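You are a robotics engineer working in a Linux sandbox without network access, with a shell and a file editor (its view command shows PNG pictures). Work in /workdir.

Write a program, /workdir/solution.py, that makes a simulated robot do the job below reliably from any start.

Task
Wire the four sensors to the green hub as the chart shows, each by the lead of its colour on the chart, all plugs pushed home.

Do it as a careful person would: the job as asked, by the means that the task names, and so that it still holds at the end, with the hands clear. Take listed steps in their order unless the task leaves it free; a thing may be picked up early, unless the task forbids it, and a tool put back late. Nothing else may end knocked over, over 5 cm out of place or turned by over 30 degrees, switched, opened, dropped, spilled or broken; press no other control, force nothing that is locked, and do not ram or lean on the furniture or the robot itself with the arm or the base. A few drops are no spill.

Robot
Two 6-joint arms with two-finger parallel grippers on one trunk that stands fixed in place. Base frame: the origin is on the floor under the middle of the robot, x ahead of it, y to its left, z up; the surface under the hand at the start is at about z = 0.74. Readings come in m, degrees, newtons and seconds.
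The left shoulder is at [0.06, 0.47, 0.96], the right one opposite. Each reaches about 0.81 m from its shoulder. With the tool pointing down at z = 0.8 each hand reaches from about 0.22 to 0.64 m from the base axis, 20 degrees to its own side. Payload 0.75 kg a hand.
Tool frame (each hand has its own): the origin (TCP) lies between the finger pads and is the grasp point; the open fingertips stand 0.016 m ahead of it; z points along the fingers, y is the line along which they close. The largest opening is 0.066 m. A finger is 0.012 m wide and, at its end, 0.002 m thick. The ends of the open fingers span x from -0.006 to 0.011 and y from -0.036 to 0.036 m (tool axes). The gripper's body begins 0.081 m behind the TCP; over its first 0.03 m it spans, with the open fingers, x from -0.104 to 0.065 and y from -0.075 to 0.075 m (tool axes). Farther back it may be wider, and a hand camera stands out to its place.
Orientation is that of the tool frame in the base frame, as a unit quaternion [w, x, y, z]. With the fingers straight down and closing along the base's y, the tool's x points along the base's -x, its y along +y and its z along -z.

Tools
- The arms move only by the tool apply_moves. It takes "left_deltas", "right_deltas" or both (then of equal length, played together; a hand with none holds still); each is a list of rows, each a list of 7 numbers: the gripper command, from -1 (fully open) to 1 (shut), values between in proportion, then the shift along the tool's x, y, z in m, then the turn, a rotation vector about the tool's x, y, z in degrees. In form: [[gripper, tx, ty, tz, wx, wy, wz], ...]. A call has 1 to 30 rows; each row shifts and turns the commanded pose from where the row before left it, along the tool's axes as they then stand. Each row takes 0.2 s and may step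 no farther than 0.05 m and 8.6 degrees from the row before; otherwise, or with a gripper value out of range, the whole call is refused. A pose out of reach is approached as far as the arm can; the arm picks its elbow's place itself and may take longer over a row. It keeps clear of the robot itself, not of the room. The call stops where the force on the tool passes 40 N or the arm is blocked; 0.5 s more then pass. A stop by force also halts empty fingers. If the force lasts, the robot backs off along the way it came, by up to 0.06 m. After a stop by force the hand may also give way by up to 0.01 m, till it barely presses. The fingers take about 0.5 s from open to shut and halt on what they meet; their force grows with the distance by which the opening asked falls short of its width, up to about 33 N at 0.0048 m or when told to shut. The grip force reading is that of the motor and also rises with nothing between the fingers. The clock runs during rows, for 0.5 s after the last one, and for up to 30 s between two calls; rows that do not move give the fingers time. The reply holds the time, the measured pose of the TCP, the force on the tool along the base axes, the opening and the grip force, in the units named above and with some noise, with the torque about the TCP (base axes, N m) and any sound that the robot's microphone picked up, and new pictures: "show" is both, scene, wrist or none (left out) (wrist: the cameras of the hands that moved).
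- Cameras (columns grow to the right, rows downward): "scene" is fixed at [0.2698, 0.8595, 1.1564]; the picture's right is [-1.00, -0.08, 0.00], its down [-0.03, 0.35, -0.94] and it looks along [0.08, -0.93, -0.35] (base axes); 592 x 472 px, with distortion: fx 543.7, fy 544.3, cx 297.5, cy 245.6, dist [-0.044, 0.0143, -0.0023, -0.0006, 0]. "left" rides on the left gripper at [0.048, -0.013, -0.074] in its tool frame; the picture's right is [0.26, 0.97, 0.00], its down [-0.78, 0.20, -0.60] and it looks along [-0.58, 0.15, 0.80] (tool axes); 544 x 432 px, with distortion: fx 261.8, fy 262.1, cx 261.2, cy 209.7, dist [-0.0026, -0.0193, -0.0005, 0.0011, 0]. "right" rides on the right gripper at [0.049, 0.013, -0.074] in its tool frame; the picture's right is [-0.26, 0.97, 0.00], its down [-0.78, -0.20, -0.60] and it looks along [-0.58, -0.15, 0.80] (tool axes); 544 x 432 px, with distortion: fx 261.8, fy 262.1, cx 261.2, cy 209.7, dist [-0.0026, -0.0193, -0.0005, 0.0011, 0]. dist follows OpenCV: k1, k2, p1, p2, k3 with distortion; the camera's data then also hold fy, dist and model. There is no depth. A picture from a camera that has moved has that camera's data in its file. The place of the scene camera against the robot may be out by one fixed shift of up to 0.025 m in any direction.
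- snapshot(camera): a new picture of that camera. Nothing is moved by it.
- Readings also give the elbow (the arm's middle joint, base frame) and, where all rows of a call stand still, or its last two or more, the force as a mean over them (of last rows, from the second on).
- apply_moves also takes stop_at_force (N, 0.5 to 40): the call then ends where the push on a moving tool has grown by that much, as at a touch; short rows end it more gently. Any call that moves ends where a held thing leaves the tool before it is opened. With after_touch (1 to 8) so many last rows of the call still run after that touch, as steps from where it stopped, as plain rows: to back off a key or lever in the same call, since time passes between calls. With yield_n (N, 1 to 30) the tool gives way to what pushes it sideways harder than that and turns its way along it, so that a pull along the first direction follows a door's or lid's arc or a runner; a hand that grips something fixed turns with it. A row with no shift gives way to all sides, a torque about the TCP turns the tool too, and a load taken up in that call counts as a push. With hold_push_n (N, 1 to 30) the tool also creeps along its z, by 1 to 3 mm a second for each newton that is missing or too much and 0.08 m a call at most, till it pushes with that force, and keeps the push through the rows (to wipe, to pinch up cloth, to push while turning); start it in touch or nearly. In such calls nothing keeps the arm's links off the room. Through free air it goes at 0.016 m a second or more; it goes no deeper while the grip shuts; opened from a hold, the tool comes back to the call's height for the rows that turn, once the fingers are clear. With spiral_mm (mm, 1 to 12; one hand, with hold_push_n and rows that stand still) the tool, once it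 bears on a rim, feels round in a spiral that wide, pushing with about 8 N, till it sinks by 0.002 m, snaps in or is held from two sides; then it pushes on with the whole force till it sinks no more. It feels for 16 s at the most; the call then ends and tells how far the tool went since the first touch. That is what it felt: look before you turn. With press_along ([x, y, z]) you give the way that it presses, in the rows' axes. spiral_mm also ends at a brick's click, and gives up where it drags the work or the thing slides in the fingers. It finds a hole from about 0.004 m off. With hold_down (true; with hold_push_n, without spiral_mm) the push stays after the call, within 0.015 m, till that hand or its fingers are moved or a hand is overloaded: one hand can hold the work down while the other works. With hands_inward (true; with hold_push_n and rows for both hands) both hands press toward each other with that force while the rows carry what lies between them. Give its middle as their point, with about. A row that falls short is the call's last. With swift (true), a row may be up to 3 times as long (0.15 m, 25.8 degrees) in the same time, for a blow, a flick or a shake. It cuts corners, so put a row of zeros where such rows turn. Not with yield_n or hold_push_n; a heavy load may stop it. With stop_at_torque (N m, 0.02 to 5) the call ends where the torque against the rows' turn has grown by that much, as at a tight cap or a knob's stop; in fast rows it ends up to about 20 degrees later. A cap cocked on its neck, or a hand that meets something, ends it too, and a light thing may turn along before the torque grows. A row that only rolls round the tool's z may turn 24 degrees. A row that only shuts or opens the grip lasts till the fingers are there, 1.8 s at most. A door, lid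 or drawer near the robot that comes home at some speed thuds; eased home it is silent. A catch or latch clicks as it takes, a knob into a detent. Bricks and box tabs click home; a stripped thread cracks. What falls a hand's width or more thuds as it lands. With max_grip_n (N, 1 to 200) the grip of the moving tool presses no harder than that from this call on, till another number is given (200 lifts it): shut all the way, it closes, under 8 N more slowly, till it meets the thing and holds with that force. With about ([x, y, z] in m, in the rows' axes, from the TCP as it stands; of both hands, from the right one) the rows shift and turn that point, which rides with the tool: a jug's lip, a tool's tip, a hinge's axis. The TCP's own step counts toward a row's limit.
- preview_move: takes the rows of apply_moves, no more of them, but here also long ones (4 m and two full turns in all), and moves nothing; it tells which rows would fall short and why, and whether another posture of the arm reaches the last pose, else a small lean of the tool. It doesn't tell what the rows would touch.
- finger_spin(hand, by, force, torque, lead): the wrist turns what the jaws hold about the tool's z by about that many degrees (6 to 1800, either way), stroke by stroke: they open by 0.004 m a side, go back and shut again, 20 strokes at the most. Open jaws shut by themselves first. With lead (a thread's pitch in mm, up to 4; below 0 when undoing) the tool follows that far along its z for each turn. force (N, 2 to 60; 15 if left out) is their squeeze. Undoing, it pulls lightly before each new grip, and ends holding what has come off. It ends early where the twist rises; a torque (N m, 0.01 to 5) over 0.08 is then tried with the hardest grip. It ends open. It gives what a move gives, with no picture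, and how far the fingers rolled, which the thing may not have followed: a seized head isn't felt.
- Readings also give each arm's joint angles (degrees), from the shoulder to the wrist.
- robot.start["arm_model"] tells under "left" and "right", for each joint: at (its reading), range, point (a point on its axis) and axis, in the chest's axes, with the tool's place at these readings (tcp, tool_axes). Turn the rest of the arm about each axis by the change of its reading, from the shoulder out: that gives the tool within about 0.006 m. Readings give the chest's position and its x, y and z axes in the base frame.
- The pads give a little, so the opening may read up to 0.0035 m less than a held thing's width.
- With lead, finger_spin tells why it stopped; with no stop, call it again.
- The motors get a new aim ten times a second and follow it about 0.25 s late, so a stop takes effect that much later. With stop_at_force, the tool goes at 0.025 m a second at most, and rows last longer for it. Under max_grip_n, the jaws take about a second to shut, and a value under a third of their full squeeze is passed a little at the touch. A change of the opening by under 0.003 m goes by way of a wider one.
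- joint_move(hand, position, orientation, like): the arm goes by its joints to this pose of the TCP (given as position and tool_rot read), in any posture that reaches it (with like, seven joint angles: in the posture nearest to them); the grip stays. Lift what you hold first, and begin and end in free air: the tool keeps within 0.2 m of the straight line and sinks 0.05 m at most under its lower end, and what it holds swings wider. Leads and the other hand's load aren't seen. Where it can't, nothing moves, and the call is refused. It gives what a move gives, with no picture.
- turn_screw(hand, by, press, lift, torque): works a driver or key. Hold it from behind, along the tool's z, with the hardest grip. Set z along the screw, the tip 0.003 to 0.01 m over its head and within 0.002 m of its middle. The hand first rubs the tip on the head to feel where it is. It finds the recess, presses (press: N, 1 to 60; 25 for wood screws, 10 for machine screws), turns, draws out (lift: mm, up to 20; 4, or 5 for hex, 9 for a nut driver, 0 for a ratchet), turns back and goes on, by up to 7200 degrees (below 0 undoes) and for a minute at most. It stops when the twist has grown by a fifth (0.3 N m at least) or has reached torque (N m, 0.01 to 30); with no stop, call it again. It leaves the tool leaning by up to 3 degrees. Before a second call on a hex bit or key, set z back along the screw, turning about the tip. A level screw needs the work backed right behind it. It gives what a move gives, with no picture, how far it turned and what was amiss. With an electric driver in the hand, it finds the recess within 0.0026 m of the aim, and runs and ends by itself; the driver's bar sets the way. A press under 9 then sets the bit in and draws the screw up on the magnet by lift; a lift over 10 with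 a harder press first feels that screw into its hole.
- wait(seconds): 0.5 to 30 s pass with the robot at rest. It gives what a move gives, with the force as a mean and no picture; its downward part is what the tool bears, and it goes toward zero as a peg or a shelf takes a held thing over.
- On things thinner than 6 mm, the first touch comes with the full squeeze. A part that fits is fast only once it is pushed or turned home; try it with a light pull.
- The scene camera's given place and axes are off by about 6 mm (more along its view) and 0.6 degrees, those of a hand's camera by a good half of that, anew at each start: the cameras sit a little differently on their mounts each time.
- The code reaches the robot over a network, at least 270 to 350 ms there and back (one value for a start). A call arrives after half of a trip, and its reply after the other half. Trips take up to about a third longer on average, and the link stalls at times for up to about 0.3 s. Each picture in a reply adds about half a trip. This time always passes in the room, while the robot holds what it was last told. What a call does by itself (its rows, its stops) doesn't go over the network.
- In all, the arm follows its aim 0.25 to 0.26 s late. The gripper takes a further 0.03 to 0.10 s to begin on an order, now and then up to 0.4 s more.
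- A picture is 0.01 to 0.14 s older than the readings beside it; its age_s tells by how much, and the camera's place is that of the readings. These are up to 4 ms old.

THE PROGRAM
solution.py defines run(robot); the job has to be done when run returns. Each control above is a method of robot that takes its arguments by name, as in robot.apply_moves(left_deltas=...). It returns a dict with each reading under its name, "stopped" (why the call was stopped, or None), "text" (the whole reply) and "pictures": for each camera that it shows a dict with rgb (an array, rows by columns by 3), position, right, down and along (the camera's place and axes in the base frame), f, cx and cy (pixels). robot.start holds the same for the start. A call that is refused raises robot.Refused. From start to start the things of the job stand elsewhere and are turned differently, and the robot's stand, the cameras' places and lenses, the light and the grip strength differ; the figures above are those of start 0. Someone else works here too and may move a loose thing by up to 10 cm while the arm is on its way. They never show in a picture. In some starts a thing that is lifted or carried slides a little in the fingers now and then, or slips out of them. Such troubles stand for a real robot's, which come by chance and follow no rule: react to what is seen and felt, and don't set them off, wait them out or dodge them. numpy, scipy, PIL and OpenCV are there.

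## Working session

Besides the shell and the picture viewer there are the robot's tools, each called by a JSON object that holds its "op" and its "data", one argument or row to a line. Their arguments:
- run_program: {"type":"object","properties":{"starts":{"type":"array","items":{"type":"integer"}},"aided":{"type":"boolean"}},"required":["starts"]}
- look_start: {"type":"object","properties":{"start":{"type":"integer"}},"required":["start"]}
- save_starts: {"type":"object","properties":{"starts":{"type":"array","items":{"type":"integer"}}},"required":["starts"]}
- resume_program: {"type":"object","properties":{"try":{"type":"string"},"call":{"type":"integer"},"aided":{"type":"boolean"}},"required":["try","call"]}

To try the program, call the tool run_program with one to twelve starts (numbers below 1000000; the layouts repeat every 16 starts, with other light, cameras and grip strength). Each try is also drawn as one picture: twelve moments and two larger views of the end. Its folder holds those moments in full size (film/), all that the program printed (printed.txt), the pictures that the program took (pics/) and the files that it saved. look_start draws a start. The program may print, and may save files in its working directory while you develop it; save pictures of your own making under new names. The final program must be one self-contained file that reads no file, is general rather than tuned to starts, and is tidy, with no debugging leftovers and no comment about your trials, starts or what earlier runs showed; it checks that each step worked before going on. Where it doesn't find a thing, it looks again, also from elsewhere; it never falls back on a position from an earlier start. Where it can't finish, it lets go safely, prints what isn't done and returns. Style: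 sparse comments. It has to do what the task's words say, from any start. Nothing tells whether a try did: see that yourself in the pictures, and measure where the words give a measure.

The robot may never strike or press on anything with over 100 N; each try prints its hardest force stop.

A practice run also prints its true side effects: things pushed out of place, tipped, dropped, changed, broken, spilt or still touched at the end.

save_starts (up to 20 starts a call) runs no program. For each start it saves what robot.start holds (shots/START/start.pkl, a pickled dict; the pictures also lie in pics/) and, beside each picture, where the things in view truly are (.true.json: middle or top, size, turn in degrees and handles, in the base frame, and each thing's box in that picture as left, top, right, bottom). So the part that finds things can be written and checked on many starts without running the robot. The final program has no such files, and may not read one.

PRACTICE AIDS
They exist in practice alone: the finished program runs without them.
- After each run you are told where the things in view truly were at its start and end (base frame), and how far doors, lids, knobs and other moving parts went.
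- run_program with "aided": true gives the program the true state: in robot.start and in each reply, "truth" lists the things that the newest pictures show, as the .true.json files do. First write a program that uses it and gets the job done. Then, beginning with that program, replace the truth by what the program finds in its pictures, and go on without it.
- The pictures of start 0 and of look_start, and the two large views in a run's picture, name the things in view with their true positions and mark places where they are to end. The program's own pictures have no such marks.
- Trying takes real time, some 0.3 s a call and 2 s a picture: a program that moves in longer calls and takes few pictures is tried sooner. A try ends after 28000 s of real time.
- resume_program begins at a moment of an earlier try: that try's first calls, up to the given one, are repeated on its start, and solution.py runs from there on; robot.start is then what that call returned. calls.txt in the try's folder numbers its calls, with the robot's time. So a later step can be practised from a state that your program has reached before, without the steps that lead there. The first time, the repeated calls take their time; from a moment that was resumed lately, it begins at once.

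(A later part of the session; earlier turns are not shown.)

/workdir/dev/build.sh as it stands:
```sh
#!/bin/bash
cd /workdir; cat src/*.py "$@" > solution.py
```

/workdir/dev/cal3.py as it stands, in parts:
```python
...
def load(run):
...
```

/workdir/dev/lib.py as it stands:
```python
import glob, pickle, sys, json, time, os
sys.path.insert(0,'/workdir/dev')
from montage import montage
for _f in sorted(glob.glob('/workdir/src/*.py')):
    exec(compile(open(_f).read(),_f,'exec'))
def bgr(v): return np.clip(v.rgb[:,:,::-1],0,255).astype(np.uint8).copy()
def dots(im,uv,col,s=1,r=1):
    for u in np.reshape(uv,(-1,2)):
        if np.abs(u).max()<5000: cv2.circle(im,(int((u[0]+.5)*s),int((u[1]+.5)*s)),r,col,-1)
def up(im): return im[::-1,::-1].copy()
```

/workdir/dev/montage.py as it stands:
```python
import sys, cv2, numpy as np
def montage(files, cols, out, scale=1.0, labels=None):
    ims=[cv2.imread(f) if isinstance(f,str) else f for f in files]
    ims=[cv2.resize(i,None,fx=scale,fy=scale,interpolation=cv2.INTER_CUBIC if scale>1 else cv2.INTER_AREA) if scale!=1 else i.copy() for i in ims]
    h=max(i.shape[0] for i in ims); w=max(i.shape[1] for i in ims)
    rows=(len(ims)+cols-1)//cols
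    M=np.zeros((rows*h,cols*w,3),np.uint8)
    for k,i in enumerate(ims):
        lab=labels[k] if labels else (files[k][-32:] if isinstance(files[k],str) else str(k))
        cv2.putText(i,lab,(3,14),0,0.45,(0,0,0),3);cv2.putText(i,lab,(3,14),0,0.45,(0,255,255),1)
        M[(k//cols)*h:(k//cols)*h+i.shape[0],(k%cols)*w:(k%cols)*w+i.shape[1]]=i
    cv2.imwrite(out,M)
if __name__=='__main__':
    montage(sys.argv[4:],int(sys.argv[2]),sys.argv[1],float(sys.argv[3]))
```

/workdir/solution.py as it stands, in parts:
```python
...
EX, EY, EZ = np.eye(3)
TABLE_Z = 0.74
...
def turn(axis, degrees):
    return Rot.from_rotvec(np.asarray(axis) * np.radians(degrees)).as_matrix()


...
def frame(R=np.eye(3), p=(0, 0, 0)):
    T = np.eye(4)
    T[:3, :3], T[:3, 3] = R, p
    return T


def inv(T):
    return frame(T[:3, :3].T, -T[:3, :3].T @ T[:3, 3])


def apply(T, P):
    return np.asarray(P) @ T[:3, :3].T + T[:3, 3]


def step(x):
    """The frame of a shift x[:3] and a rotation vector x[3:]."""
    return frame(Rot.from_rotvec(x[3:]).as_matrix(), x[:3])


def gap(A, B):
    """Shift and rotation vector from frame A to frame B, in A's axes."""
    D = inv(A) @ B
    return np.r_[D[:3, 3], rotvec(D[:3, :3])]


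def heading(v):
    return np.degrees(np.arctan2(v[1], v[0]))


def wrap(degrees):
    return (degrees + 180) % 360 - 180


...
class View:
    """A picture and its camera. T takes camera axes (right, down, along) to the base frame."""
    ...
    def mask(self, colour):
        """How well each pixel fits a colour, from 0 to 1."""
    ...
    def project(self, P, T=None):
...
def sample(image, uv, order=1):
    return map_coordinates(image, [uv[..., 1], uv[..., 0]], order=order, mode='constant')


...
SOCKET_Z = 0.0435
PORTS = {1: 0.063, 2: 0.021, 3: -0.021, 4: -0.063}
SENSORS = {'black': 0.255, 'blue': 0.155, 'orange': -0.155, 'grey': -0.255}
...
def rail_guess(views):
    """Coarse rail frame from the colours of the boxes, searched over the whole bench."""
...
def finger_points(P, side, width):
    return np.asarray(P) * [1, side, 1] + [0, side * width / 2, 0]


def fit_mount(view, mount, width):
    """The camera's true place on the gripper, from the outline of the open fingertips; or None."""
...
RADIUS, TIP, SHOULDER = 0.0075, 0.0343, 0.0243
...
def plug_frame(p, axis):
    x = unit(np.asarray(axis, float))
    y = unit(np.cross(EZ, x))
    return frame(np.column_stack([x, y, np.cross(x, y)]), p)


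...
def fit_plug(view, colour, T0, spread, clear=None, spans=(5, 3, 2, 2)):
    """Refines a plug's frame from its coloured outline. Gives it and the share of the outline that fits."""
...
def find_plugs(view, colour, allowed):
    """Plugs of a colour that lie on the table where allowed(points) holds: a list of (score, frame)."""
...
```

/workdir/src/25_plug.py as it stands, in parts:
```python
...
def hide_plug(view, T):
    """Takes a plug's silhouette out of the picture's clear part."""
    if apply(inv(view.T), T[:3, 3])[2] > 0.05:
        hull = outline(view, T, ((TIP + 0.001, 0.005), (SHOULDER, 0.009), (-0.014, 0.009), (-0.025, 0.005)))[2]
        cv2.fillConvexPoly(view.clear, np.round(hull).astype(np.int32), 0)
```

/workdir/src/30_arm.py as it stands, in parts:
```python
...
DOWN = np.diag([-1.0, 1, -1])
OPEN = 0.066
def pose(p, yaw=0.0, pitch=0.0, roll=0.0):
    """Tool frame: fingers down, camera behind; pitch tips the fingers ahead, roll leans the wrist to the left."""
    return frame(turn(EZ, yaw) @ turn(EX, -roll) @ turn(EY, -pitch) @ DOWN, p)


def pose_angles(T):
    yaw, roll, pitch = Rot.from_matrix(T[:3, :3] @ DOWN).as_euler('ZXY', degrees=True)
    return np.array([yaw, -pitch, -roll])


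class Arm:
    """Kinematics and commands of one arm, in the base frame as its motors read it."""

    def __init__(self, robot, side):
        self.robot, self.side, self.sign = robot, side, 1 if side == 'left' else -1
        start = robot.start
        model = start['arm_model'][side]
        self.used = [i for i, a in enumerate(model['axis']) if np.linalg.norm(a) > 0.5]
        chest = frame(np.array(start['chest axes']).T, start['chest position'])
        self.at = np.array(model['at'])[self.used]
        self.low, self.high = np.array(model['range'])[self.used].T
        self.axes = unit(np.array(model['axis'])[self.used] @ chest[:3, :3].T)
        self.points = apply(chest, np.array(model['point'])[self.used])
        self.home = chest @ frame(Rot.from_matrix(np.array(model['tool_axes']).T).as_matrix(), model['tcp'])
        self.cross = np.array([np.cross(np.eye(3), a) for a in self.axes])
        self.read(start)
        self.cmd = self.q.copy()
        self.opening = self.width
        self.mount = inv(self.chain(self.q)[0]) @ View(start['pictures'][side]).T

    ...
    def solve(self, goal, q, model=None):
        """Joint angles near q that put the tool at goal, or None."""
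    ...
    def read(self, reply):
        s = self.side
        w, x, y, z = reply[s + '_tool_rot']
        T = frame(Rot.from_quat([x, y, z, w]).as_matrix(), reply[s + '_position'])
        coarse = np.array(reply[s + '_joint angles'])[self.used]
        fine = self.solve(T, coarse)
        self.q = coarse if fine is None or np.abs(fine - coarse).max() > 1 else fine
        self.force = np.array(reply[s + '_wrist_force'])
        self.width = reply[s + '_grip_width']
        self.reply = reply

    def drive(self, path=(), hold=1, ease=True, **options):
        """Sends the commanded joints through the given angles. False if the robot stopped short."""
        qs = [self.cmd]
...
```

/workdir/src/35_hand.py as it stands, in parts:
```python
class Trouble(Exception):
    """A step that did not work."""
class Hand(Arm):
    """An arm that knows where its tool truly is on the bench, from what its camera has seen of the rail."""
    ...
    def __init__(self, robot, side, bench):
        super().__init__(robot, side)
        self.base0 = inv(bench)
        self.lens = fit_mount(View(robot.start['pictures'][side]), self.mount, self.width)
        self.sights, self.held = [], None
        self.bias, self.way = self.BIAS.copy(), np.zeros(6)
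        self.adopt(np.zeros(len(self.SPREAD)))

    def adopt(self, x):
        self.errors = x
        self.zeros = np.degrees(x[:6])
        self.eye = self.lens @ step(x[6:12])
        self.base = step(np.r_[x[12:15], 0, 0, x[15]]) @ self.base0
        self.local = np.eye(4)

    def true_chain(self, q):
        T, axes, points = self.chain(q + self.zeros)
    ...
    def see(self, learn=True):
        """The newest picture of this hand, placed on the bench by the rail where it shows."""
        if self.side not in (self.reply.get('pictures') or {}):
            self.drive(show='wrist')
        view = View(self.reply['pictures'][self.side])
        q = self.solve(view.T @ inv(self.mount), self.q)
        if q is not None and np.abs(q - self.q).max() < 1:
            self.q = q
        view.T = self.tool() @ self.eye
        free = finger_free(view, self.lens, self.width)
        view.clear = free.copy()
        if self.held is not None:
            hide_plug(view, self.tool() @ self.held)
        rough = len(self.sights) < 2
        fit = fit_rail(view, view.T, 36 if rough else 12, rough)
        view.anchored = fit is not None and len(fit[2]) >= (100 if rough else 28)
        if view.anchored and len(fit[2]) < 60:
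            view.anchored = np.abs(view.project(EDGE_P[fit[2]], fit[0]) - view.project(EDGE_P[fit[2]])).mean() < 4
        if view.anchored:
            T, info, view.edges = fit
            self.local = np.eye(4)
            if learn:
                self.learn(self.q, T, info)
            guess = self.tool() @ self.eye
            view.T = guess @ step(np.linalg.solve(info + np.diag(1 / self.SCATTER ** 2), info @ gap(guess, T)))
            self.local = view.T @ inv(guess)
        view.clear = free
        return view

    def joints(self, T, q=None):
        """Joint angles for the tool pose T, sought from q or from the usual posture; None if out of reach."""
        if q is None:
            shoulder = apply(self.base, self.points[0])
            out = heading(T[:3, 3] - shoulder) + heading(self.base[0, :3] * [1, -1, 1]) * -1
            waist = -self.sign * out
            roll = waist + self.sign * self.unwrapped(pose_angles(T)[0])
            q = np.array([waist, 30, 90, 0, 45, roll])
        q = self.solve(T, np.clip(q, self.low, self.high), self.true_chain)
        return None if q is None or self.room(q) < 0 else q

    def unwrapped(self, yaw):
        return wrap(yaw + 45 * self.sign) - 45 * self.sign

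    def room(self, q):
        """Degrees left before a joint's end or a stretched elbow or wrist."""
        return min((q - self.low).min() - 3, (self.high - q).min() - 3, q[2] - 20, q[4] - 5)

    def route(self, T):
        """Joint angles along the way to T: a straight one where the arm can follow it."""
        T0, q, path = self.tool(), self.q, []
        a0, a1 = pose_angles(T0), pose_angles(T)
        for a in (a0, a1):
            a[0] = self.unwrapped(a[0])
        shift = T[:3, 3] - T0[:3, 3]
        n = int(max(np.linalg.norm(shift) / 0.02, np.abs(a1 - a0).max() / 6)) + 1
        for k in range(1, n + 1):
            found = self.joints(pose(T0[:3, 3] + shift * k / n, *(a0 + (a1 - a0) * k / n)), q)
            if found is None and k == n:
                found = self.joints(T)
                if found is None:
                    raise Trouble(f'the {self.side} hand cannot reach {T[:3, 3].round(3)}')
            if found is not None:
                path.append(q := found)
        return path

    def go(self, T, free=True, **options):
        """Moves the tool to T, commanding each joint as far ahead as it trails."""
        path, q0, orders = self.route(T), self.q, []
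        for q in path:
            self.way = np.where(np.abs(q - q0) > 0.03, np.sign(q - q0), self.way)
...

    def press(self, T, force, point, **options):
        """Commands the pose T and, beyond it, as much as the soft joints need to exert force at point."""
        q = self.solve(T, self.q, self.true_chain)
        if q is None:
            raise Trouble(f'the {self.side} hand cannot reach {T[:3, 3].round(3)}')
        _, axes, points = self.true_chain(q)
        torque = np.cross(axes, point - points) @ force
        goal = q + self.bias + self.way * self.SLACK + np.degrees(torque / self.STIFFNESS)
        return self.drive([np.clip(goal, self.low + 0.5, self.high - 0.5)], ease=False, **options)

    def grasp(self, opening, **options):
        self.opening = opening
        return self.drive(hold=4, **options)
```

```bash
cd /workdir && python3 - <<'EOF'
import re
p='src/35_hand.py'; s=open(p).read()
a=s.index('    def joints(self, T, q=None):'); b=s.index('    def press(self')
s=s[:a]+'''    def joints(self, T, q=None):
        """Joint angles for the tool pose T, sought from q or from the usual posture; None if out of reach."""
        if q is None:
            waist = -self.sign * heading(T[:3, 3] - apply(self.base, self.points[0]))
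            q = np.array([waist, 30, 90, 0, 45, waist + self.sign * self.angles(T)[0]])
        q = self.solve(T, np.clip(q, self.low, self.high), self.true_chain)
        return None if q is None or self.room(q) < 0 else q

    def angles(self, T):
        """Yaw, pitch and roll of a tool pose, with the yaw in the range through which the wrist turns."""
        yaw, roll, pitch = Rot.from_matrix(T[:3, :3] @ DOWN).as_euler('ZXY', degrees=True)
        return np.array([wrap(yaw + 45 * self.sign) - 45 * self.sign, -pitch, -roll])

    def room(self, q):
        """Degrees left before a joint's end or a stretched elbow or wrist."""
        return min((q - self.low).min() - 3, (self.high - q).min() - 3, q[2] - 20, q[4] - 5)

    def route(self, poses):
        """Joint angles along the way through the poses: a straight one where the arm can follow it."""
        q, path = self.q, []
        for A, B in zip((self.tool(), *poses), poses):
            shift, swing = B[:3, 3] - A[:3, 3], self.angles(B) - self.angles(A)
            n = int(max(np.linalg.norm(shift) / 0.02, np.abs(swing).max() / 6)) + 1
            for t in np.arange(1, n + 1) / n:
                found = self.joints(pose(A[:3, 3] + t * shift, *(self.angles(A) + t * swing)), q)
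                if found is not None:
                    path.append(q := found)
        if found is None:
            path.append(self.joints(poses[-1]))
        if path[-1] is None:
            raise Trouble(f'the {self.side} hand cannot reach {poses[-1][:3, 3].round(3)}')
        return path

    def go(self, *poses, free=True, **options):
        """Moves the tool through the poses, commanding each joint as far ahead as it trails."""
        q0, orders = self.q, []
        for q in self.route(poses):
            self.way = np.where(np.abs(q - q0) > 0.03, np.sign(q - q0), self.way)
            orders += [p + self.bias + self.way * self.SLACK for p in ((q,) if orders else (q0, q))]
            q0 = q
        if not self.drive(orders, **options):
            raise Trouble(f'the {self.side} hand was stopped: {self.reply["stopped"]}')
        if free:
            self.bias = np.clip(self.bias + q0 - self.q, self.BIAS - 0.9, self.BIAS + 0.9)

'''+s[b:]
s=s.replace('''        self.lens = fit_mount(View(robot.start['pictures'][side]), self.mount, self.width)
        self.sights, self.held = [], None
''','''        self.lens, self.gauged = self.mount, False
        self.sights, self.held = [], None
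''')
s=s.replace('''        self.adopt(np.zeros(len(self.SPREAD)))

''','''        self.adopt(np.zeros(len(self.SPREAD)))
        self.gauge(View(robot.start['pictures'][side]))

    def gauge(self, view):
        lens = fit_mount(view, self.mount, self.width)
        if lens is not None:
            self.lens, self.gauged = lens, True
            self.adopt(self.errors)

''',1)
s=s.replace('''        q = self.solve(view.T @ inv(self.mount), self.q)
''','''        if not self.gauged and self.width > 0.06:
            self.gauge(view)
        q = self.solve(view.T @ inv(self.mount), self.q)
''')
open(p,'w').write(s)
p='src/30_arm.py'; s=open(p).read()
a=s.index('def pose_angles'); b=s.index('class Arm')
s=s[:a]+s[b:]
s=s.replace('''        self.reply = reply

''','''        self.reply = reply
        self.heard += str(reply.get('heard', ''))

''')
s=s.replace('''        self.read(start)
''','''        self.heard = ''
        self.read(start)
''')
open(p,'w').write(s)
EOF
cat > src/38_grip.py <<'EOF'


# ---------------------------------------------------------------- ways to hold a plug

LEADS = ('yellow', 'pink', 'teal', 'black')
HOME_X = 0.010
ROLLS = (0, 10, -10, 18, -18, 26, -26)
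PITCHES = (18, 10, 26, 2)
# Finger sections (z, least x, most x, thickness) and corners of the gripper's body, in the tool frame.
FINGER = np.array([(-0.08, -0.022, 0.015, 0.042), (-0.036, -0.018, 0.021, 0.042), (-0.03, -0.0163, 0.018, 0.02),
                   (-0.005, -0.008, 0.0133, 0.0093), (0.016, -0.001, 0.0093, 0.002)])
FINGER_SKIN = np.array([(a + t * (b - a), y, z) for z in np.r_[np.arange(0.016, -0.08, -0.0065)]
                        for a, b, y in [[np.interp(z, FINGER[:, 0], FINGER[:, i]) for i in (1, 2, 3)]]
                        for t in (0, 0.5, 1)])
GRIPPER_BODY = np.array([(x, s * y, -0.081) for x, y in ((0.065, 0.04), (0.03, 0.075), (-0.03, 0.075), (-0.104, 0.03))
                         for s in (-1, 0, 1)])
# Boxes on the bench: least and most x, y, z.
RAIL_BOXES = ([(0, 0.055, -0.092, 0.092, 0, 0.079), (-0.012, 0.07, -0.31, 0.31, -1, 0.005)]
              + [(0, 0.055, y - 0.028, y + 0.028, 0, 0.077) for y in SENSORS.values()]
              + [(0.015, 0.045, y - 0.015, y + 0.015, 0, 0.094) for y in SENSORS.values()])


def clearance(T, opening, seated):
    """Least distance from the gripper at T to the rail and to the plugs seated at the given y."""
    boxes = np.array(RAIL_BOXES + [(-0.05, 0, y - 0.008, y + 0.008, 0.034, 0.051) for y in seated])
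    P = apply(T, np.vstack([finger_points(FINGER_SKIN, s, opening) for s in (-1, 1)] + [GRIPPER_BODY]))[:, None]
    d = np.maximum(boxes[:, ::2] - P, P - boxes[:, 1::2])
    return (np.linalg.norm(np.maximum(d, 0), axis=2) + np.minimum(d.max(2), 0)).min()


class Grip:
    """A way to take a plug off the table, with the lowest fingertip corner just above it."""

    def __init__(self, pitch, roll, along=0.0, opening=0.026):
        self.pitch, self.roll, self.along, self.opening = pitch, roll, along, opening
        p, r = np.radians([pitch, roll])
        tips = 0.0008 + 0.0051 * abs(np.sin(p)) * np.cos(r) + RADIUS * abs(np.sin(r))
        self.depth = (RADIUS - tips) / (np.cos(p) * np.cos(r))
        self.held = frame(turn(EY, pitch) @ DOWN, [0.0042, 0, 0.016 - self.depth]) @ frame(p=[-along, 0, 0])

    def tool(self, plug):
        return plug @ frame(turn(EX, -self.roll)) @ inv(self.held)


def socket_pose(y, x, roll=0.0, lift=0.0):
    """Frame of a plug in line with the socket at y, with its tip at x."""
    return frame(turn(EX, -roll), [x - TIP, y, SOCKET_Z + lift])


def shifted(T, x=0.0, y=0.0, z=0.0):
    return frame(p=[x, y, z]) @ T


def level(plug):
    return plug_frame([plug[0, 3], plug[1, 3], RADIUS], [plug[0, 0], plug[1, 0], 0])
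EOF
cat > src/39_bench.py <<'EOF'


# ---------------------------------------------------------------- what lies on the bench

class Bench:
    """What the cameras have shown of the loose plugs and of the cables round them."""

    CELL, CORNER, SHAPE = 0.002, np.array([-0.40, -0.46]), (200, 460)

    def __init__(self):
        self.loose = {colour: [] for colour in LEADS}
        self.seated = {}
        rows, cols = np.indices(self.SHAPE)
        self.cells = np.dstack([self.CORNER[0] + rows * self.CELL, self.CORNER[1] + cols * self.CELL,
                                np.full(self.SHAPE, 0.003)])
        self.cables = np.zeros(self.SHAPE, np.float32)

    def missing(self, colour):
        return 2 - list(self.seated.values()).count(colour)

    def note(self, view, colours=LEADS):
        """Takes in a picture: the plugs in it, and the absence of those that it should show."""
        for y in self.seated:
            hide_plug(view, socket_pose(y, HOME_X))

        def plain(P, reach):
            depth = apply(inv(view.T), P)[..., 2]
            return (depth > 0.04) & (depth < reach) & (sample(view.clear, view.project(P), 0) > 0)

        def allowed(P):
            return (P[:, 0] > -0.38) & (P[:, 0] < -0.008) & (np.abs(P[:, 1]) < 0.5) & plain(P, 0.4)

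        for colour in colours:
            if not self.missing(colour):
                self.loose[colour] = []
                continue
            found = [Plug(colour, T, score, view) for score, T in find_plugs(view, colour, allowed) if score > 1.35]
            kept = []
            for old in self.loose[colour]:
                old.trust -= 0.5 * plain(apply(old.T, np.outer([-0.03, 0, 0.03], EX)), 0.28).all()
                twin = min(found, key=old.distance, default=None)
                if twin and old.distance(twin) < 0.016:
                    twin.fails, twin.trust = old.fails, max(twin.trust, old.trust + 0.5)
                    if twin.range > 0.22 and twin.range > old.range:
                        twin.T, twin.range = old.T, old.range
                elif old.trust > 0.8:
                    kept.append(old)
            self.loose[colour] = sorted(found + kept, key=lambda p: -p.trust)[:self.missing(colour) + 1]
        paint = np.max([view.mask(colour) for colour in LEADS], 0)
        self.cables = np.where(plain(self.cells, 0.25), sample(paint, view.project(self.cells)), self.cables)

    def plugs(self, colour=None):
        return [p for c in LEADS if colour in (c, None) for p in self.loose[c][:self.missing(c)]]

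    def clutter(self, P):
        """How much of the table at these points is covered by leads."""
        return float(sample(self.cables, (P[:, 1::-1] - self.CORNER[::-1]) / self.CELL).mean())

    def crowding(self, P, but):
        """Least distance from these points to the surface of another loose plug."""
        gaps = [1.0]
        for other in self.plugs():
            if other is not but:
                Q = apply(inv(other.T), P)
                gaps.append(np.hypot(Q[:, 0] - np.clip(Q[:, 0], -0.012, 0.026), np.hypot(Q[:, 1], Q[:, 2])).min() - RADIUS)
        return min(gaps)


class Plug:
    def __init__(self, colour, T, score, view):
        self.colour, self.T, self.view, self.fails = colour, T, view, 0
        self.range = np.linalg.norm(T[:3, 3] - view.T[:3, 3])
        self.trust = score - self.range

    def distance(self, other):
        return np.linalg.norm(self.T[:2, 3] - other.T[:2, 3])
EOF
cat > src/40_job.py <<'EOF'


# ---------------------------------------------------------------- the job

TRAVEL_Z, TRAVEL_X = 0.08, -0.075


class Job:
    def __init__(self, robot):
        self.robot = robot
        rail = rail_guess([View(pic) for pic in robot.start['pictures'].values()])
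        self.hands = [Hand(robot, side, rail) for side in ('left', 'right')]
        self.bench = Bench()
        self.wanted, self.active = {}, None
        self.misses = {}
        self.dice = np.random.default_rng(0)

    # Moving and looking

    def ahead(self, hand, x, y, z, *angles):
        """A pose at x and z on the bench and at y from the robot's middle toward the hand's own side."""
        middle = apply(hand.base, [0.42, hand.sign * y, TABLE_Z])[1]
        return pose([x, middle, z], *(np.array(angles) * [hand.sign, 1, hand.sign]))

    def travel(self, hand, T, **options):
        """Goes to T over the plugs and in front of the rail."""
        ends = []
        for P in (hand.tool(), T):
            up = shifted(P, z=max(TRAVEL_Z - P[2, 3], 0))
            ends.append([up, shifted(up, x=min(TRAVEL_X - P[0, 3], 0))])
        hand.go(*ends[0], *ends[1][::-1], T, **options)

    def park(self, hand):
        self.travel(hand, hand.base @ pose([0.3, hand.sign * 0.37, 0.98]), hold=0, ease=False, free=False)

    def use(self, hand):
        if self.active is not hand:
            self.park(self.hands[hand is self.hands[0]])
            self.active = hand

    def look(self, hand, T, colours=LEADS):
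        self.travel(hand, T, show='wrist')
        view = hand.see()
        self.bench.note(view, colours)
        return view

    def survey(self, hand):
        self.use(hand)
        hand.opening = OPEN
        for place in ((-0.15, 0.06, 0.18, 0, 25, 0), (-0.09, 0.10, 0.10, 0, 22, 20), (-0.14, 0.06, 0.11, 25, 5, 0),
                      (-0.13, 0.16, 0.11, -70, 15, 0), (-0.16, 0.32, 0.14, -85, 0, 0)):
            T = self.ahead(hand, *place)
            if hand.joints(T) is not None:
                self.look(hand, T)

    # Planning

    def strain(self, hand, poses, opening, but=None):
        """Cost of some poses of the gripper by how near they come to the rail and to the arm's limits."""
        free = min(clearance(T, opening, [y for y in self.bench.seated if y != but]) for T in poses)
        if free < 0.002:
            return np.inf
        q, room = None, 90
        for T in poses:
            q = hand.joints(T, q)
            if q is None:
                return np.inf
            room = min(room, hand.room(q))
        return max(0.008 - free, 0) * 300 + max(6 - room, 0) / 3

    def finger_room(self, plug, grip):
        """Cost of a grip by what lies where the fingers have to go."""
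        T, lying = grip.tool(level(plug.T)), level(plug.T)
        tips = apply(T, np.vstack([finger_points(FINGER_SKIN[:12], s, grip.opening) for s in (-1, 1)]))
        beside = apply(lying, [(grip.along + x, s * y, 0) for x in np.linspace(-0.008, 0.008, 5) for s in (-1, 1)
                               for y in np.linspace(0.0115, grip.opening / 2 + 0.003, 3)])
        return max(0.003 - self.bench.crowding(tips, plug), 0) * 800 + 12 * self.bench.clutter(beside)

    def best_grip(self, hand, plug, pitch, depth):
        """The cheapest grip at this pitch: (cost, grip)."""
        best = (np.inf, None)
        for roll in ROLLS:
            grip = Grip(pitch, roll)
            cost = abs(roll) / 10 + self.dice.random() * plug.fails
            if grip.depth < depth or cost > best[0]:
                continue
            extra, grip = min(((self.finger_room(plug, g) + abs(g.along) * 100 + (0.028 - g.opening) * (80 - 4 * abs(roll)), g)
                               for g in (Grip(pitch, roll, along, opening) for along in (0, 0.004, -0.004, 0.008)
                                         for opening in (0.028, 0.024, 0.02))), key=lambda c: c[0])
            T = grip.tool(level(plug.T))
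            cost += extra + self.strain(hand, [T, shifted(T, z=0.05)], grip.opening)
            best = min(best, (cost, grip), key=lambda c: c[0])
        return best

    def best_roll(self, hand, y, held):
        """The cheapest roll of the hand round a plug that it pushes into the socket at y: (cost, roll)."""
        best = (np.inf, None)
        for roll in ROLLS:
            cost = abs(roll) / 14
            if cost < best[0]:
                poses = [socket_pose(y, x, roll) @ inv(held) for x in (HOME_X + 0.002, -0.045)]
                best = min(best, (cost + self.strain(hand, poses, 0.024, y), roll), key=lambda c: c[0])
        return best

    def best_spot(self, hand, plug, held, y, seats):
        """Where to lay a plug down so that it can be taken from there to the socket at y: (cost, frame, roll)."""
        anchors = [s for s, colour in self.bench.seated.items() if colour == plug.colour]
        spots = []
        for x in np.arange(-0.10, -0.22, -0.025):
            for side in np.arange(-0.15, 0.151, 0.025):
                p = self.ahead(hand, x, side, RADIUS, 0, 0, 0)[:3, 3]
                if apply(inv(hand.base), p)[0] < 0.31 or any(np.hypot(x + 0.05, p[1] - s) > 0.28 for s in anchors):
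                    continue
                for yaw in (0, 25, -25, 50, -50):
                    T = frame(turn(EZ, yaw), p)
                    area = apply(T, [(a, b, 0) for a in np.linspace(-0.02, 0.035, 12) for b in np.linspace(-0.018, 0.018, 9)])
                    cost = (12 * self.bench.clutter(area) + 150 * max(0.015 - self.bench.crowding(area, plug), 0)
                            + abs(yaw) / 80 + 3 * abs(p[1] - y) + 8 * abs(x + 0.14))
                    spots.append((cost, T))
        best = (np.inf, None)
        for cost, T in sorted(spots, key=lambda s: s[0])[:120]:
            if cost > best[0]:
                break
            cost += self.strain(hand, [T @ inv(held)], 0.03)
            if cost < best[0]:
                cost += min(self.strain(taker, [Grip(pitch, 0).tool(T)], 0.028) + seat for seat, taker, pitch in seats)
                best = min(best, (cost, T), key=lambda c: c[0])
        return best

    def seats(self, y):
        """The ways to push a plug into the socket at y: (cost, hand, pitch), the cheapest first."""
        ways = [(self.best_roll(hand, y, Grip(pitch, 0).held)[0] + abs(pitch - 16) / 20
                 + self.misses.get((y, hand.side, pitch), 0), hand, pitch) for hand in self.hands for pitch in PITCHES]
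        ways = sorted((w for w in ways if w[0] < np.inf), key=lambda w: w[0])
        return [(cost - ways[0][0], hand, pitch) for cost, hand, pitch in ways]

    def plan(self):
        """The next move: (hand, plug, grip, socket, whether the plug goes straight into it); or None."""
        sockets = {y: self.seats(y) for y in self.wanted if y not in self.bench.seated}
        moves = []
        for plug in self.bench.plugs():
            grips = {}

            def take(hand, pitch, depth):
                if (hand, pitch, depth) not in grips:
                    grips[hand, pitch, depth] = self.best_grip(hand, plug, pitch, depth)
                return grips[hand, pitch, depth]

            turn_cost = 2 * plug.fails - 15 * max(plug.T[0, 3] + 0.12, 0)
            for y, seats in sockets.items():
                if self.wanted[y] != plug.colour or not seats:
                    continue
                blocks = sum(p is not plug and p.T[0, 3] > -0.1 and abs(p.T[1, 3] - y) < 0.06 for p in self.bench.plugs())
                for seat, hand, pitch in seats:
                    cost, grip = take(hand, pitch, 0.0035)
                    moves.append((turn_cost + cost + seat + 3 * blocks, hand, plug, grip, y, True))
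                for hand in self.hands:
                    for pitch in (10, 26, 2, -12):
                        cost, grip = take(hand, pitch, 0.0023)
                        moves.append((turn_cost + cost + 3.5, hand, plug, grip, y, False))
        moves = [(cost + 0.3 * (hand is not self.active), hand, *rest) for cost, hand, *rest in moves if cost < np.inf]
        for _, hand, plug, grip, y, direct in sorted(moves, key=lambda m: m[0]):
            if direct or self.best_spot(hand, plug, grip.held, y, sockets[y])[1] is not None:
                return hand, plug, grip, y, direct
        return None

    # Handling

    def find_again(self, plug, view):
        """The plug as the newest picture shows it."""
        fresh = [p for p in self.bench.loose[plug.colour] if p.view is view and p.distance(plug) < 0.03
                 and p.T[:3, 0] @ plug.T[:3, 0] > 0.7]
        if not fresh:
            plug.trust -= 0.4
            raise Trouble(f'the {plug.colour} plug is no longer where it was seen')
        return min(fresh, key=plug.distance)

    def refit(self, hand, view, colour, loose=False):
        """Measures where the plug sits in the fingers."""
        spread = (0.003, 0.001, 0.002, 1e-4, 0.1, 0.015) if loose else (0.002, 0.0007, 0.0008, 1e-4, 0.06, 0.012)
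        tool = hand.tool()
        T, share = fit_plug(view, colour, tool @ hand.held, spread, held=True)
        if share < 0.8:
            starts = [tool @ hand.held @ step([x, 0, 0, 0, a, 0]) for x in (-0.008, -0.004, 0, 0.004, 0.008) for a in (-0.25, 0, 0.25)]
            T, share = max((fit_plug(view, colour, S, spread, held=True) for S in starts), key=lambda f: f[1])
        if share < 0.6 or not 0.011 < hand.width < 0.0158:
            raise Trouble(f'the {colour} plug does not sit well in the fingers')
        hand.held = inv(tool) @ T

    def pick(self, hand, plug, grip, depth):
        self.use(hand)
        hand.opening = 0.04
        plug = self.find_again(plug, self.look(hand, shifted(grip.tool(level(plug.T)), z=0.065)))
        plug.fails += 1
        grip = self.best_grip(hand, plug, grip.pitch, depth)[1]
        if grip is None:
            raise Trouble(f'the {plug.colour} plug cannot be gripped where it lies now')
        hand.opening = max(grip.opening, 0.028)
        for _ in range(3):
            aim = grip.tool(level(plug.T))
            hand.go(shifted(aim, z=0.025), show='wrist')
            view = hand.see()
            self.bench.note(view, [plug.colour])
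            plug = self.find_again(plug, view)
            T = grip.tool(level(plug.T))
            if np.linalg.norm(T[:3, 3] - aim[:3, 3]) < 0.006:
                break
        hand.opening = grip.opening
        hand.go(shifted(T, z=0.012))
        hand.go(T, free=False)
        hand.grasp(0)
        if not 0.011 < hand.width < 0.0158:
            raise Trouble(f'the fingers did not close on the {plug.colour} plug alone')
        along = (inv(hand.tool() @ grip.held) @ plug.T)[0, 3]
        hand.held = grip.held @ frame(p=[along, 0, 0])
        hand.go(shifted(hand.tool(), z=0.015), shifted(T, x=min(-0.055 - T[0, 3], 0), z=0.05), show='wrist')
        self.refit(hand, hand.see(), plug.colour, loose=True)
        self.bench.loose[plug.colour].remove(plug)
        return plug

    def lay(self, hand, spot):
        """Puts the held plug down on the table and lets go."""
        T = spot @ inv(hand.held)
        lowest = apply(T, np.vstack([finger_points(FINGER_SKIN[:3], s, hand.width) for s in (-1, 1)]))[:, 2].min()
        T = shifted(T, z=max(0.001 - lowest, 0.0005))
        self.travel(hand, shifted(T, z=0.015))
        hand.go(T, free=False)
        self.let_go(hand)

    def let_go(self, hand, opening=0.03):
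        hand.grasp(opening)
        hand.held = None
        T = hand.tool()
        hand.go(T @ frame(p=[0, 0, -0.03]), free=False, hold=0, ease=False)

    def tip_error(self, hand, y):
        return apply(hand.tool() @ hand.held, TIP * EX) - [0, y, SOCKET_Z]

    def insert(self, hand, colour, y):
        roll = self.best_roll(hand, y, hand.held)[1]
        if roll is None:
            raise Trouble(f'the {colour} plug cannot reach its socket as it is held')

        def aim(x):
            return socket_pose(y, x, roll) @ inv(hand.held)

        def close_in(x):
            hand.go(aim(x), show='wrist')
            self.refit(hand, hand.see(), colour)
            return self.tip_error(hand, y)

        self.travel(hand, aim(-0.042), show='wrist')
        self.refit(hand, hand.see(), colour, loose=True)
        close_in(-0.028)
        for attempt in range(5):
            for x in (-0.016, -0.009, -0.0035):
                error = close_in(x)
            if np.hypot(*error[1:]) < 0.0012 + 0.0003 * attempt and self.push(hand, colour, y, aim):
                return
            hand.go(aim(-0.026), show='wrist')
            self.refit(hand, hand.see(), colour, loose=True)
        raise Trouble(f'the {colour} plug does not go into its socket')

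    def push(self, hand, colour, y, aim):
        """Presses the plug ahead, harder step by step, till it snaps in. False if it meets the rim instead."""
        socket, hand.heard = np.array([0, y, SOCKET_Z]), ''
        for force in (0, 2, 5, 9, 13, 17, 21):
            depth = self.tip_error(hand, y)[0]
            if force > 5 and depth < 0.0025:
                return False
            if not hand.press(aim(min(depth + 0.004, HOME_X + 0.001)), force * EX, socket, hold=1) or 'snap' in hand.heard:
                break
        if 'snap' not in hand.heard:
            return False
        hand.press(hand.tool(), 2 * EX, socket, hold=1)
        self.let_go(hand, 0.024)
        return True

    def inspect(self, hand, colour, y, view):
        """How far the plug in the socket at y stands out from home; None if the picture shows none there."""
        fits = [fit_plug(view, colour, socket_pose(y, HOME_X - out), (0.003, 0.0005, 0.0005, 1e-4, 0.02, 0.02))
                for out in (0, 0.005, 0.01)]
        T, share = max(fits, key=lambda f: f[1])
        return HOME_X - TIP - T[0, 3] if share > 0.5 else None

    def recover(self, hand):
        """Gets the hand empty and clear of the bench."""
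        if hand.held is not None and hand.width > 0.008:
            T = hand.tool()
            p = np.minimum(T[:3, 3], [-0.11, 1, RADIUS])
            self.lay(hand, level(frame((T @ hand.held)[:3, :3], p)))
        elif hand.tool()[2, 3] < 0.06:
            self.let_go(hand)
        hand.held = None

    def work(self, hand, plug, grip, y, direct):
        colour = plug.colour
        plug = self.pick(hand, plug, grip, 0.0035 if direct else 0.0023)
        if direct:
            key = (y, hand.side, grip.pitch)
            self.misses[key] = self.misses.get(key, 0) + 1
            self.insert(hand, colour, y)
            self.bench.seated[y] = colour
            hand.opening = 0.05
            view = self.look(hand, shifted(hand.tool(), x=-0.04, z=0.02))
        else:
            spot = self.best_spot(hand, plug, hand.held, y, self.seats(y))[1]
            if spot is None:
                raise Trouble(f'there is no free place for the {colour} plug')
            self.lay(hand, spot)
            hand.opening = 0.05
            self.look(hand, shifted(hand.tool(), z=0.04))

    def run(self):
        for hand in self.hands:
            self.survey(hand)
        self.wanted = {SENSORS['black']: 'pink', PORTS[2]: 'pink', SENSORS['blue']: 'teal', PORTS[4]: 'teal',
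                       SENSORS['orange']: 'yellow', PORTS[1]: 'yellow', SENSORS['grey']: 'black', PORTS[3]: 'black'}
        for _ in range(24):
            if len(self.bench.seated) == 8:
                break
            move = self.plan()
            if move is None:
                for hand in self.hands:
                    self.survey(hand)
                continue
            try:
                self.work(*move)
            except Trouble as trouble:
                print(trouble)
                self.recover(move[0])
        for hand in self.hands:
            self.park(hand)


def run(robot):
    Job(robot).run()
EOF
cat > dev/dbg.py <<'EOF'


# ---- development hooks
import pickle as _pickle, time as _time, traceback as _tb
np.set_printoptions(precision=1, suppress=True, linewidth=190)
_LOG = open('dbg.txt', 'w', buffering=1); _VIEWS = []; _CALLS = []; _T0 = _time.time()
def dbg(*a): print(f'[{len(_CALLS):3d} {_time.time()-_T0:4.0f}s]', *a, file=_LOG)
class Recorder:
    def __init__(s, robot): s.robot, s.start, s.Refused = robot, robot.start, robot.Refused
    def __getattr__(s, name):
        f = getattr(s.robot, name)
        def call(**kw):
            r = f(**kw); _CALLS.append((name, kw, {k: v for k, v in r.items() if k != 'pictures'}))
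            if r.get('heard') or r.get('stopped'): dbg('   !!', r.get('heard'), r.get('stopped'))
            return r
        return call
def _wrap(cls, name, before=None, after=None):
    f = getattr(cls, name)
    def g(self, *a, **k):
        if before: before(self, *a, **k)
        r = f(self, *a, **k)
        if after: after(r, self, *a, **k)
        return r
    setattr(cls, name, g)
def _pp(T): return f'{T[:3,3]*1e3} h{heading(T[:,0]):.0f} el{np.degrees(T[2,0]):.0f}'
def _seen(v, h, *a, **k):
    pic = dict(h.reply['pictures'][h.side]); pic['rgb'] = cv2.imencode('.png', np.asarray(pic['rgb'], np.uint8))[1]
    v.no = len(_VIEWS)
    _VIEWS.append(dict(pic=pic, T=v.T, eye=h.eye, lens=h.lens, width=h.width, truth=h.reply.get('truth'), q=h.q, side=h.side, held=h.held, tool=h.tool(), call=len(_CALLS), edges=v.edges if v.anchored else None))
    dbg(f'   view {v.no} {h.side} edges', v.anchored and len(v.edges), 'corr', (v.T[:3,3] - (inv(h.local) @ v.T)[:3,3]) * 1e3)
_wrap(Hand, 'see', after=_seen)
def _went(r, h, *P, **k):
    T = P[-1]; dbg('   go', T[:3,3]*1e3, h.angles(T), 'err', (h.tool()[:3,3]-T[:3,3])*1e3, np.degrees(gap(T, h.tool())[3:]), 'F', h.force, 'w', round(h.width*1e3,1))
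_wrap(Hand, 'go', after=_went)
def _pressed(r, h, T, F, pt, **k):
    dbg('   press', F[0], 'tip', (apply(h.tool() @ h.held, TIP*EX) - pt)*1e3, 'F', h.force, 'w', round(h.width*1e3,1), 'way', h.way)
_wrap(Hand, 'press', after=_pressed)
def _noted(r, b, v, colours=LEADS):
    dbg('      plugs', '; '.join(f'{c[0]}{"*" if p.view is v else ""} {p.T[0,3]*1e3:.0f},{p.T[1,3]*1e3:.0f} h{heading(p.T[:,0]):.0f} t{p.trust:.1f}' for c in colours for p in b.loose[c]))
_wrap(Bench, 'note', after=_noted)
def _planned(m, j):
    dbg('PLAN', m and (m[0].side, m[1].colour, _pp(m[1].T), 'pitch', m[2].pitch, 'roll', m[2].roll, 'along', m[2].along, 'open', m[2].opening, 'y', m[3], 'direct' if m[4] else 'relay'))
_wrap(Job, 'plan', after=_planned)
def _refitted(r, j, h, v, colour, *a, **k):
    T = h.tool() @ h.held; _VIEWS[v.no]['fit'] = (colour, T)
    dbg('      held', h.held[:3,3]*1e3, f'pitch {np.degrees(np.arctan2(h.held[2,0], -h.held[0,0])):.1f}', 'tip', apply(T, TIP*EX)*1e3 - [0,0,SOCKET_Z*1e3], f'h{heading(T[:,0]):.1f} el{np.degrees(T[2,0]):.1f}')
_wrap(Job, 'refit', after=_refitted)
for _n in ('pick', 'insert', 'lay', 'recover', 'survey', 'push', 'let_go'):
    _wrap(Job, _n, before=lambda *a, _n=_n, **k: dbg(' ' + _n))
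_print = print
def print(*a, **k):
    _print(*a, **k)
    if 'file' not in k: dbg('PRINT', *a)
_run = run
def run(robot):
    try: _run(Recorder(robot))
    except Exception: dbg(_tb.format_exc()); raise
    finally:
        dbg('END'); _pickle.dump((_VIEWS, _CALLS), open('views.pkl', 'wb'))
EOF
dev/build.sh dev/dbg.py; python3 -c "
import ast;ast.parse(open('/workdir/solution.py').read())"; cat > /tmp/t.py <<'EOF'
exec(open('/workdir/dev/lib.py').read())
np.set_printoptions(precision=3,suppress=True,linewidth=170)
class R: pass
G=pickle.load(open('dev/G.pkl','rb'))
for s in range(16):
    r=R(); r.start=pickle.load(open(f'shots/{s}/start.pkl','rb'))
    j=Job(r); B=inv(j.hands[0].base)
    j.wanted = {SENSORS['black']: 'pink', PORTS[2]: 'pink', SENSORS['blue']: 'teal', PORTS[4]: 'teal', SENSORS['orange']: 'yellow', PORTS[1]: 'yellow', SENSORS['grey']: 'black', PORTS[3]: 'black'}
    seen={}
    for cam in ('scene','left','right'):
        for t in json.load(open(f'shots/{s}/pics/000_{cam}.true.json'))['things']:
            if t['name'].endswith('plug'): seen[(t['name'],tuple(t['centre']))]=t
    v=View(r.start['pictures']['left'])
    for (n,c),t in seen.items():
        col=n.split()[0]; a=t['yaw']+90
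        want=-90 if col in('yellow','pink') else 90
        if abs(wrap(a-want))>90: a+=180
        ax=turn(EZ,a)[:,0]
        j.bench.loose[col].append(Plug(col,inv(B)@plug_frame(np.array(c)-0.0058*ax,ax),2,v))
    t0=time.time(); out=[]
    reach=[[h.joints(j.ahead(h,*pl)) is not None for pl in ((-0.15, 0.06, 0.18, 0, 25, 0), (-0.09, 0.10, 0.10, 0, 22, 20), (-0.14, 0.06, 0.11, 25, 5, 0),(-0.13, 0.16, 0.11, -70, 15, 0), (-0.16, 0.32, 0.14, -85, 0, 0))] for h in j.hands]
    for k in range(20):
        m=j.plan()
        if m is None: break
        h,p,g,y,d=m; j.active=h
        if d: j.bench.loose[p.colour].remove(p); j.bench.seated[y]=p.colour; out.append(f'{h.side[0].upper()}:{p.colour[0]}{g.pitch}/{g.roll}>{y*1e3:.0f}r{j.best_roll(h,y,g.held)[1]}')
        else: p.T=j.best_spot(h,p,g.held,y,j.seats(y))[1]; out.append(f'({h.side[0].upper()}:{p.colour[0]}{g.pitch}/{g.roll} {p.T[0,3]*1e3:.0f},{p.T[1,3]*1e3:.0f},{heading(p.T[:,0]):.0f})')
    print(s,len(j.bench.seated),f'{time.time()-t0:.0f}s',np.array(reach).astype(int).tolist(),' '.join(out),flush=True)
EOF
timeout 550 python3 /tmp/t.py
```

```text
0 8 20s [[1, 1, 1, 1, 1], [1, 1, 1, 1, 1]] L:y18/0>63r0 L:p18/0>255r0 L:p18/0>21r0 R:b18/0>-255r0 R:t18/10>-63r-26 (R:t10/0 -150,-83,0) L:t18/0>155r0 (L:y10/0 -150,-83,0) R:y18/0>-155r0 (R:b10/0 -150,-83,0) L:b18/0>-21r0
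1 8 17s [[1, 1, 1, 1, 1], [1, 1, 1, 1, 1]] L:y26/0>63r10 R:t18/0>-63r0 R:b18/0>-255r0 R:b18/0>-21r0 L:p18/0>255r0 R:y10/-18>-155r0 (R:t10/0 -150,60,0) L:t18/0>155r0 L:p26/0>21r18
2 8 16s [[1, 1, 1, 1, 1], [1, 1, 1, 1, 1]] L:y18/0>63r0 L:p18/0>255r0 L:p18/0>21r0 L:b10/0>-21r0 R:b18/0>-255r0 R:t26/0>-63r-18 L:t10/10>155r0 L:y26/0>-155r26
3 7 17s [[1, 1, 1, 1, 1], [1, 1, 1, 1, 1]] L:p18/0>255r0 R:b18/0>-255r0 R:t18/0>-63r0 L:y18/0>63r0 R:b18/0>-21r0 (L:p10/0 -100,26,-25) R:p18/0>21r0 (L:y2/-26 -100,51,0) R:y18/0>-155r0
4 8 16s [[1, 1, 1, 1, 1], [1, 1, 1, 1, 1]] R:t18/0>-63r0 L:y18/0>63r10 L:p18/0>255r0 R:b18/0>-255r0 R:b18/0>-21r0 R:p18/0>21r0 R:y2/-18>-155r0 (R:t10/0 -150,87,0) L:t18/0>155r0
5 8 17s [[1, 1, 1, 1, 1], [1, 1, 1, 1, 1]] R:t18/0>-63r0 R:b18/0>-255r0 R:b18/0>-21r0 L:p18/0>255r0 L:y18/0>63r10 (L:y10/0 -150,42,0) L:p18/0>21r18 R:y18/0>-155r0 (R:t-12/10 -150,42,0) L:t18/0>155r0
6 8 20s [[1, 1, 1, 1, 1], [1, 1, 1, 1, 1]] R:t18/0>-63r0 R:b18/0>-255r0 R:b26/0>-21r-10 L:y18/0>63r0 L:p18/0>255r0 L:p18/0>21r10 (L:y10/0 -150,-4,0) R:y18/0>-155r0 (R:t10/0 -150,-4,0) L:t18/0>155r0
7 8 17s [[1, 1, 1, 1, 1], [1, 1, 1, 1, 1]] L:y18/0>63r0 L:p18/0>255r0 L:p18/0>21r0 R:t18/0>-63r-18 R:b18/0>-255r0 L:t10/0>155r0 (L:y10/0 -150,-71,0) R:y18/0>-155r0 (R:b10/0 -150,-71,0) L:b18/0>-21r0
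8 8 18s [[1, 1, 1, 1, 1], [1, 1, 1, 1, 1]] R:t18/0>-63r-10 R:b18/0>-255r0 L:y18/0>63r0 L:p18/0>255r0 L:p18/0>21r0 R:b18/0>-21r-18 (L:y10/0 -150,-91,0) R:y18/0>-155r0 (R:t10/26 -150,-41,0) L:t18/0>155r0
9 8 16s [[1, 1, 1, 1, 1], [1, 1, 1, 1, 1]] L:y10/0>63r0 L:p18/0>255r0 R:b18/0>-255r0 L:t2/10>155r0 R:t10/18>-63r-10 R:b18/0>-21r-10 L:p18/0>21r0 (L:y10/0 -150,-45,0) R:y18/0>-155r0
10 8 16s [[1, 1, 1, 1, 1], [1, 1, 1, 1, 1]] L:y18/0>63r0 L:p18/0>255r0 L:p26/0>21r0 R:t26/0>-63r0 R:b18/0>-255r0 R:b26/0>-21r-10 L:t10/10>155r0 (L:y10/0 -150,-18,0) R:y18/0>-155r0
11 8 17s [[1, 1, 1, 1, 1], [1, 1, 1, 1, 1]] R:b18/0>-255r0 R:b18/10>-21r0 R:t18/0>-63r0 L:p18/0>255r0 L:y26/0>63r18 R:p18/10>21r0 (R:t10/0 -150,140,0) L:t18/0>155r0 (R:y-12/-26 -150,-35,0) R:y18/0>-155r0
12 8 18s [[1, 1, 1, 1, 1], [1, 1, 1, 1, 1]] R:t18/0>-63r0 L:y18/0>63r0 L:p18/0>255r0 L:p18/0>21r10 R:b18/0>-255r0 R:b18/0>-21r0 (R:t10/0 -150,20,0) L:t18/0>155r0 (L:y10/0 -150,-5,0) R:y18/0>-155r0
13 8 18s [[1, 1, 1, 1, 1], [1, 1, 1, 1, 1]] R:t18/0>-63r0 R:b18/0>-255r0 R:b18/0>-21r0 L:p18/0>255r0 L:p18/0>21r10 L:y10/-10>63r10 (L:y10/0 -150,-4,0) R:y18/0>-155r0 (R:t10/0 -150,46,0) L:t18/0>155r0
14 8 18s [[1, 1, 1, 1, 1], [1, 1, 1, 1, 1]] R:t18/0>-63r0 R:b18/0>-255r0 R:b26/0>-21r0 L:y18/0>63r0 L:p18/0>255r0 L:p26/0>21r0 (L:y26/-10 -150,-2,0) R:y18/0>-155r0 (R:t10/0 -150,23,0) L:t18/0>155r0
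15 8 22s [[1, 1, 1, 1, 1], [1, 1, 1, 1, 1]] R:t10/0>-63r0 R:b18/0>-255r0 R:b18/0>-21r0 L:p26/10>21r10 L:p18/0>255r0 L:y26/10>63r0 (L:y10/0 -150,23,0) R:y18/0>-155r0 (R:t10/0 -150,23,0) L:t18/0>155r0
```

{"op": "run_program", "data": {
  "starts": [0],
  "aided": true
}}

```text
start 0: the program ran to its end; ended at 651 s after 233 calls; force stops 1, the hardest at 40 N; side effects: none; picture: runs/008_start0/film.png
truly, at the start (base frame, m): pink lead middle [0.291, 0.34, 0.743]; pink plug middle [0.3, 0.204, 0.748], turned -167.0 degrees; pink plug middle [0.346, 0.216, 0.748], turned 26.0 degrees; teal lead middle [0.475, -0.114, 0.743]; teal plug middle [0.409, -0.006, 0.748], turned -143.0 degrees; teal plug middle [0.447, 0.023, 0.748], turned 38.0 degrees; yellow lead middle [0.375, 0.243, 0.743]; yellow plug middle [0.384, 0.107, 0.748], turned 16.0 degrees; yellow plug middle [0.43, 0.118, 0.748], turned 15.0 degrees; black lead middle [0.263, -0.176, 0.742]; black plug middle [0.305, -0.046, 0.747], turned -28.0 degrees; black plug middle [0.347, -0.069, 0.747], turned -28.0 degrees; trial cell middle [0.399, -0.454, 0.756], turned -90.0 degrees; wiring chart middle [0.748, -0.023, 0.873], turned -96.0 degrees
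truly, at the end (base frame, m): pink lead middle [0.404, 0.226, 0.764]; pink plug middle [0.504, 0.345, 0.782], turned -76.0 degrees; pink plug middle [0.504, 0.111, 0.782], turned -87.0 degrees; teal lead middle [0.384, 0.141, 0.762]; teal plug middle [0.504, 0.245, 0.783], turned -92.0 degrees; teal plug middle [0.504, 0.028, 0.782], turned 88.0 degrees; yellow lead middle [0.383, 0.045, 0.761]; yellow plug middle [0.504, -0.065, 0.782], turned 88.0 degrees; yellow plug middle [0.504, 0.153, 0.782], turned 97.0 degrees; black lead middle [0.385, -0.049, 0.763]; black plug middle [0.504, 0.069, 0.782], turned -94.0 degrees; black plug middle [0.504, -0.165, 0.782], turned -93.0 degrees; trial cell middle [0.399, -0.454, 0.756], turned -90.0 degrees; trial cell middle [0.399, -0.496, 0.756], turned -90.0 degrees; round lot divider middle [0.399, -0.538, 0.756], turned -90.0 degrees; sliding gripper head middle [0.555, -0.468, 0.828], slid to 0.0 (shut 0.0, open 0.149)
truly, parts that move: sliding gripper head slides from 0 (shut) to 149 (open) mm: 0 at the start, 0 to 0 on the way, 0 at the end
the black plug is no longer where it was seen
the black plug is no longer where it was seen
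the teal plug is no longer where it was seen
the teal plug is no longer where it was seen
the teal plug is no longer where it was seen
the teal plug is no longer where it was seen
the teal plug is no longer where it was seen
the teal plug is no longer where it was seen
```

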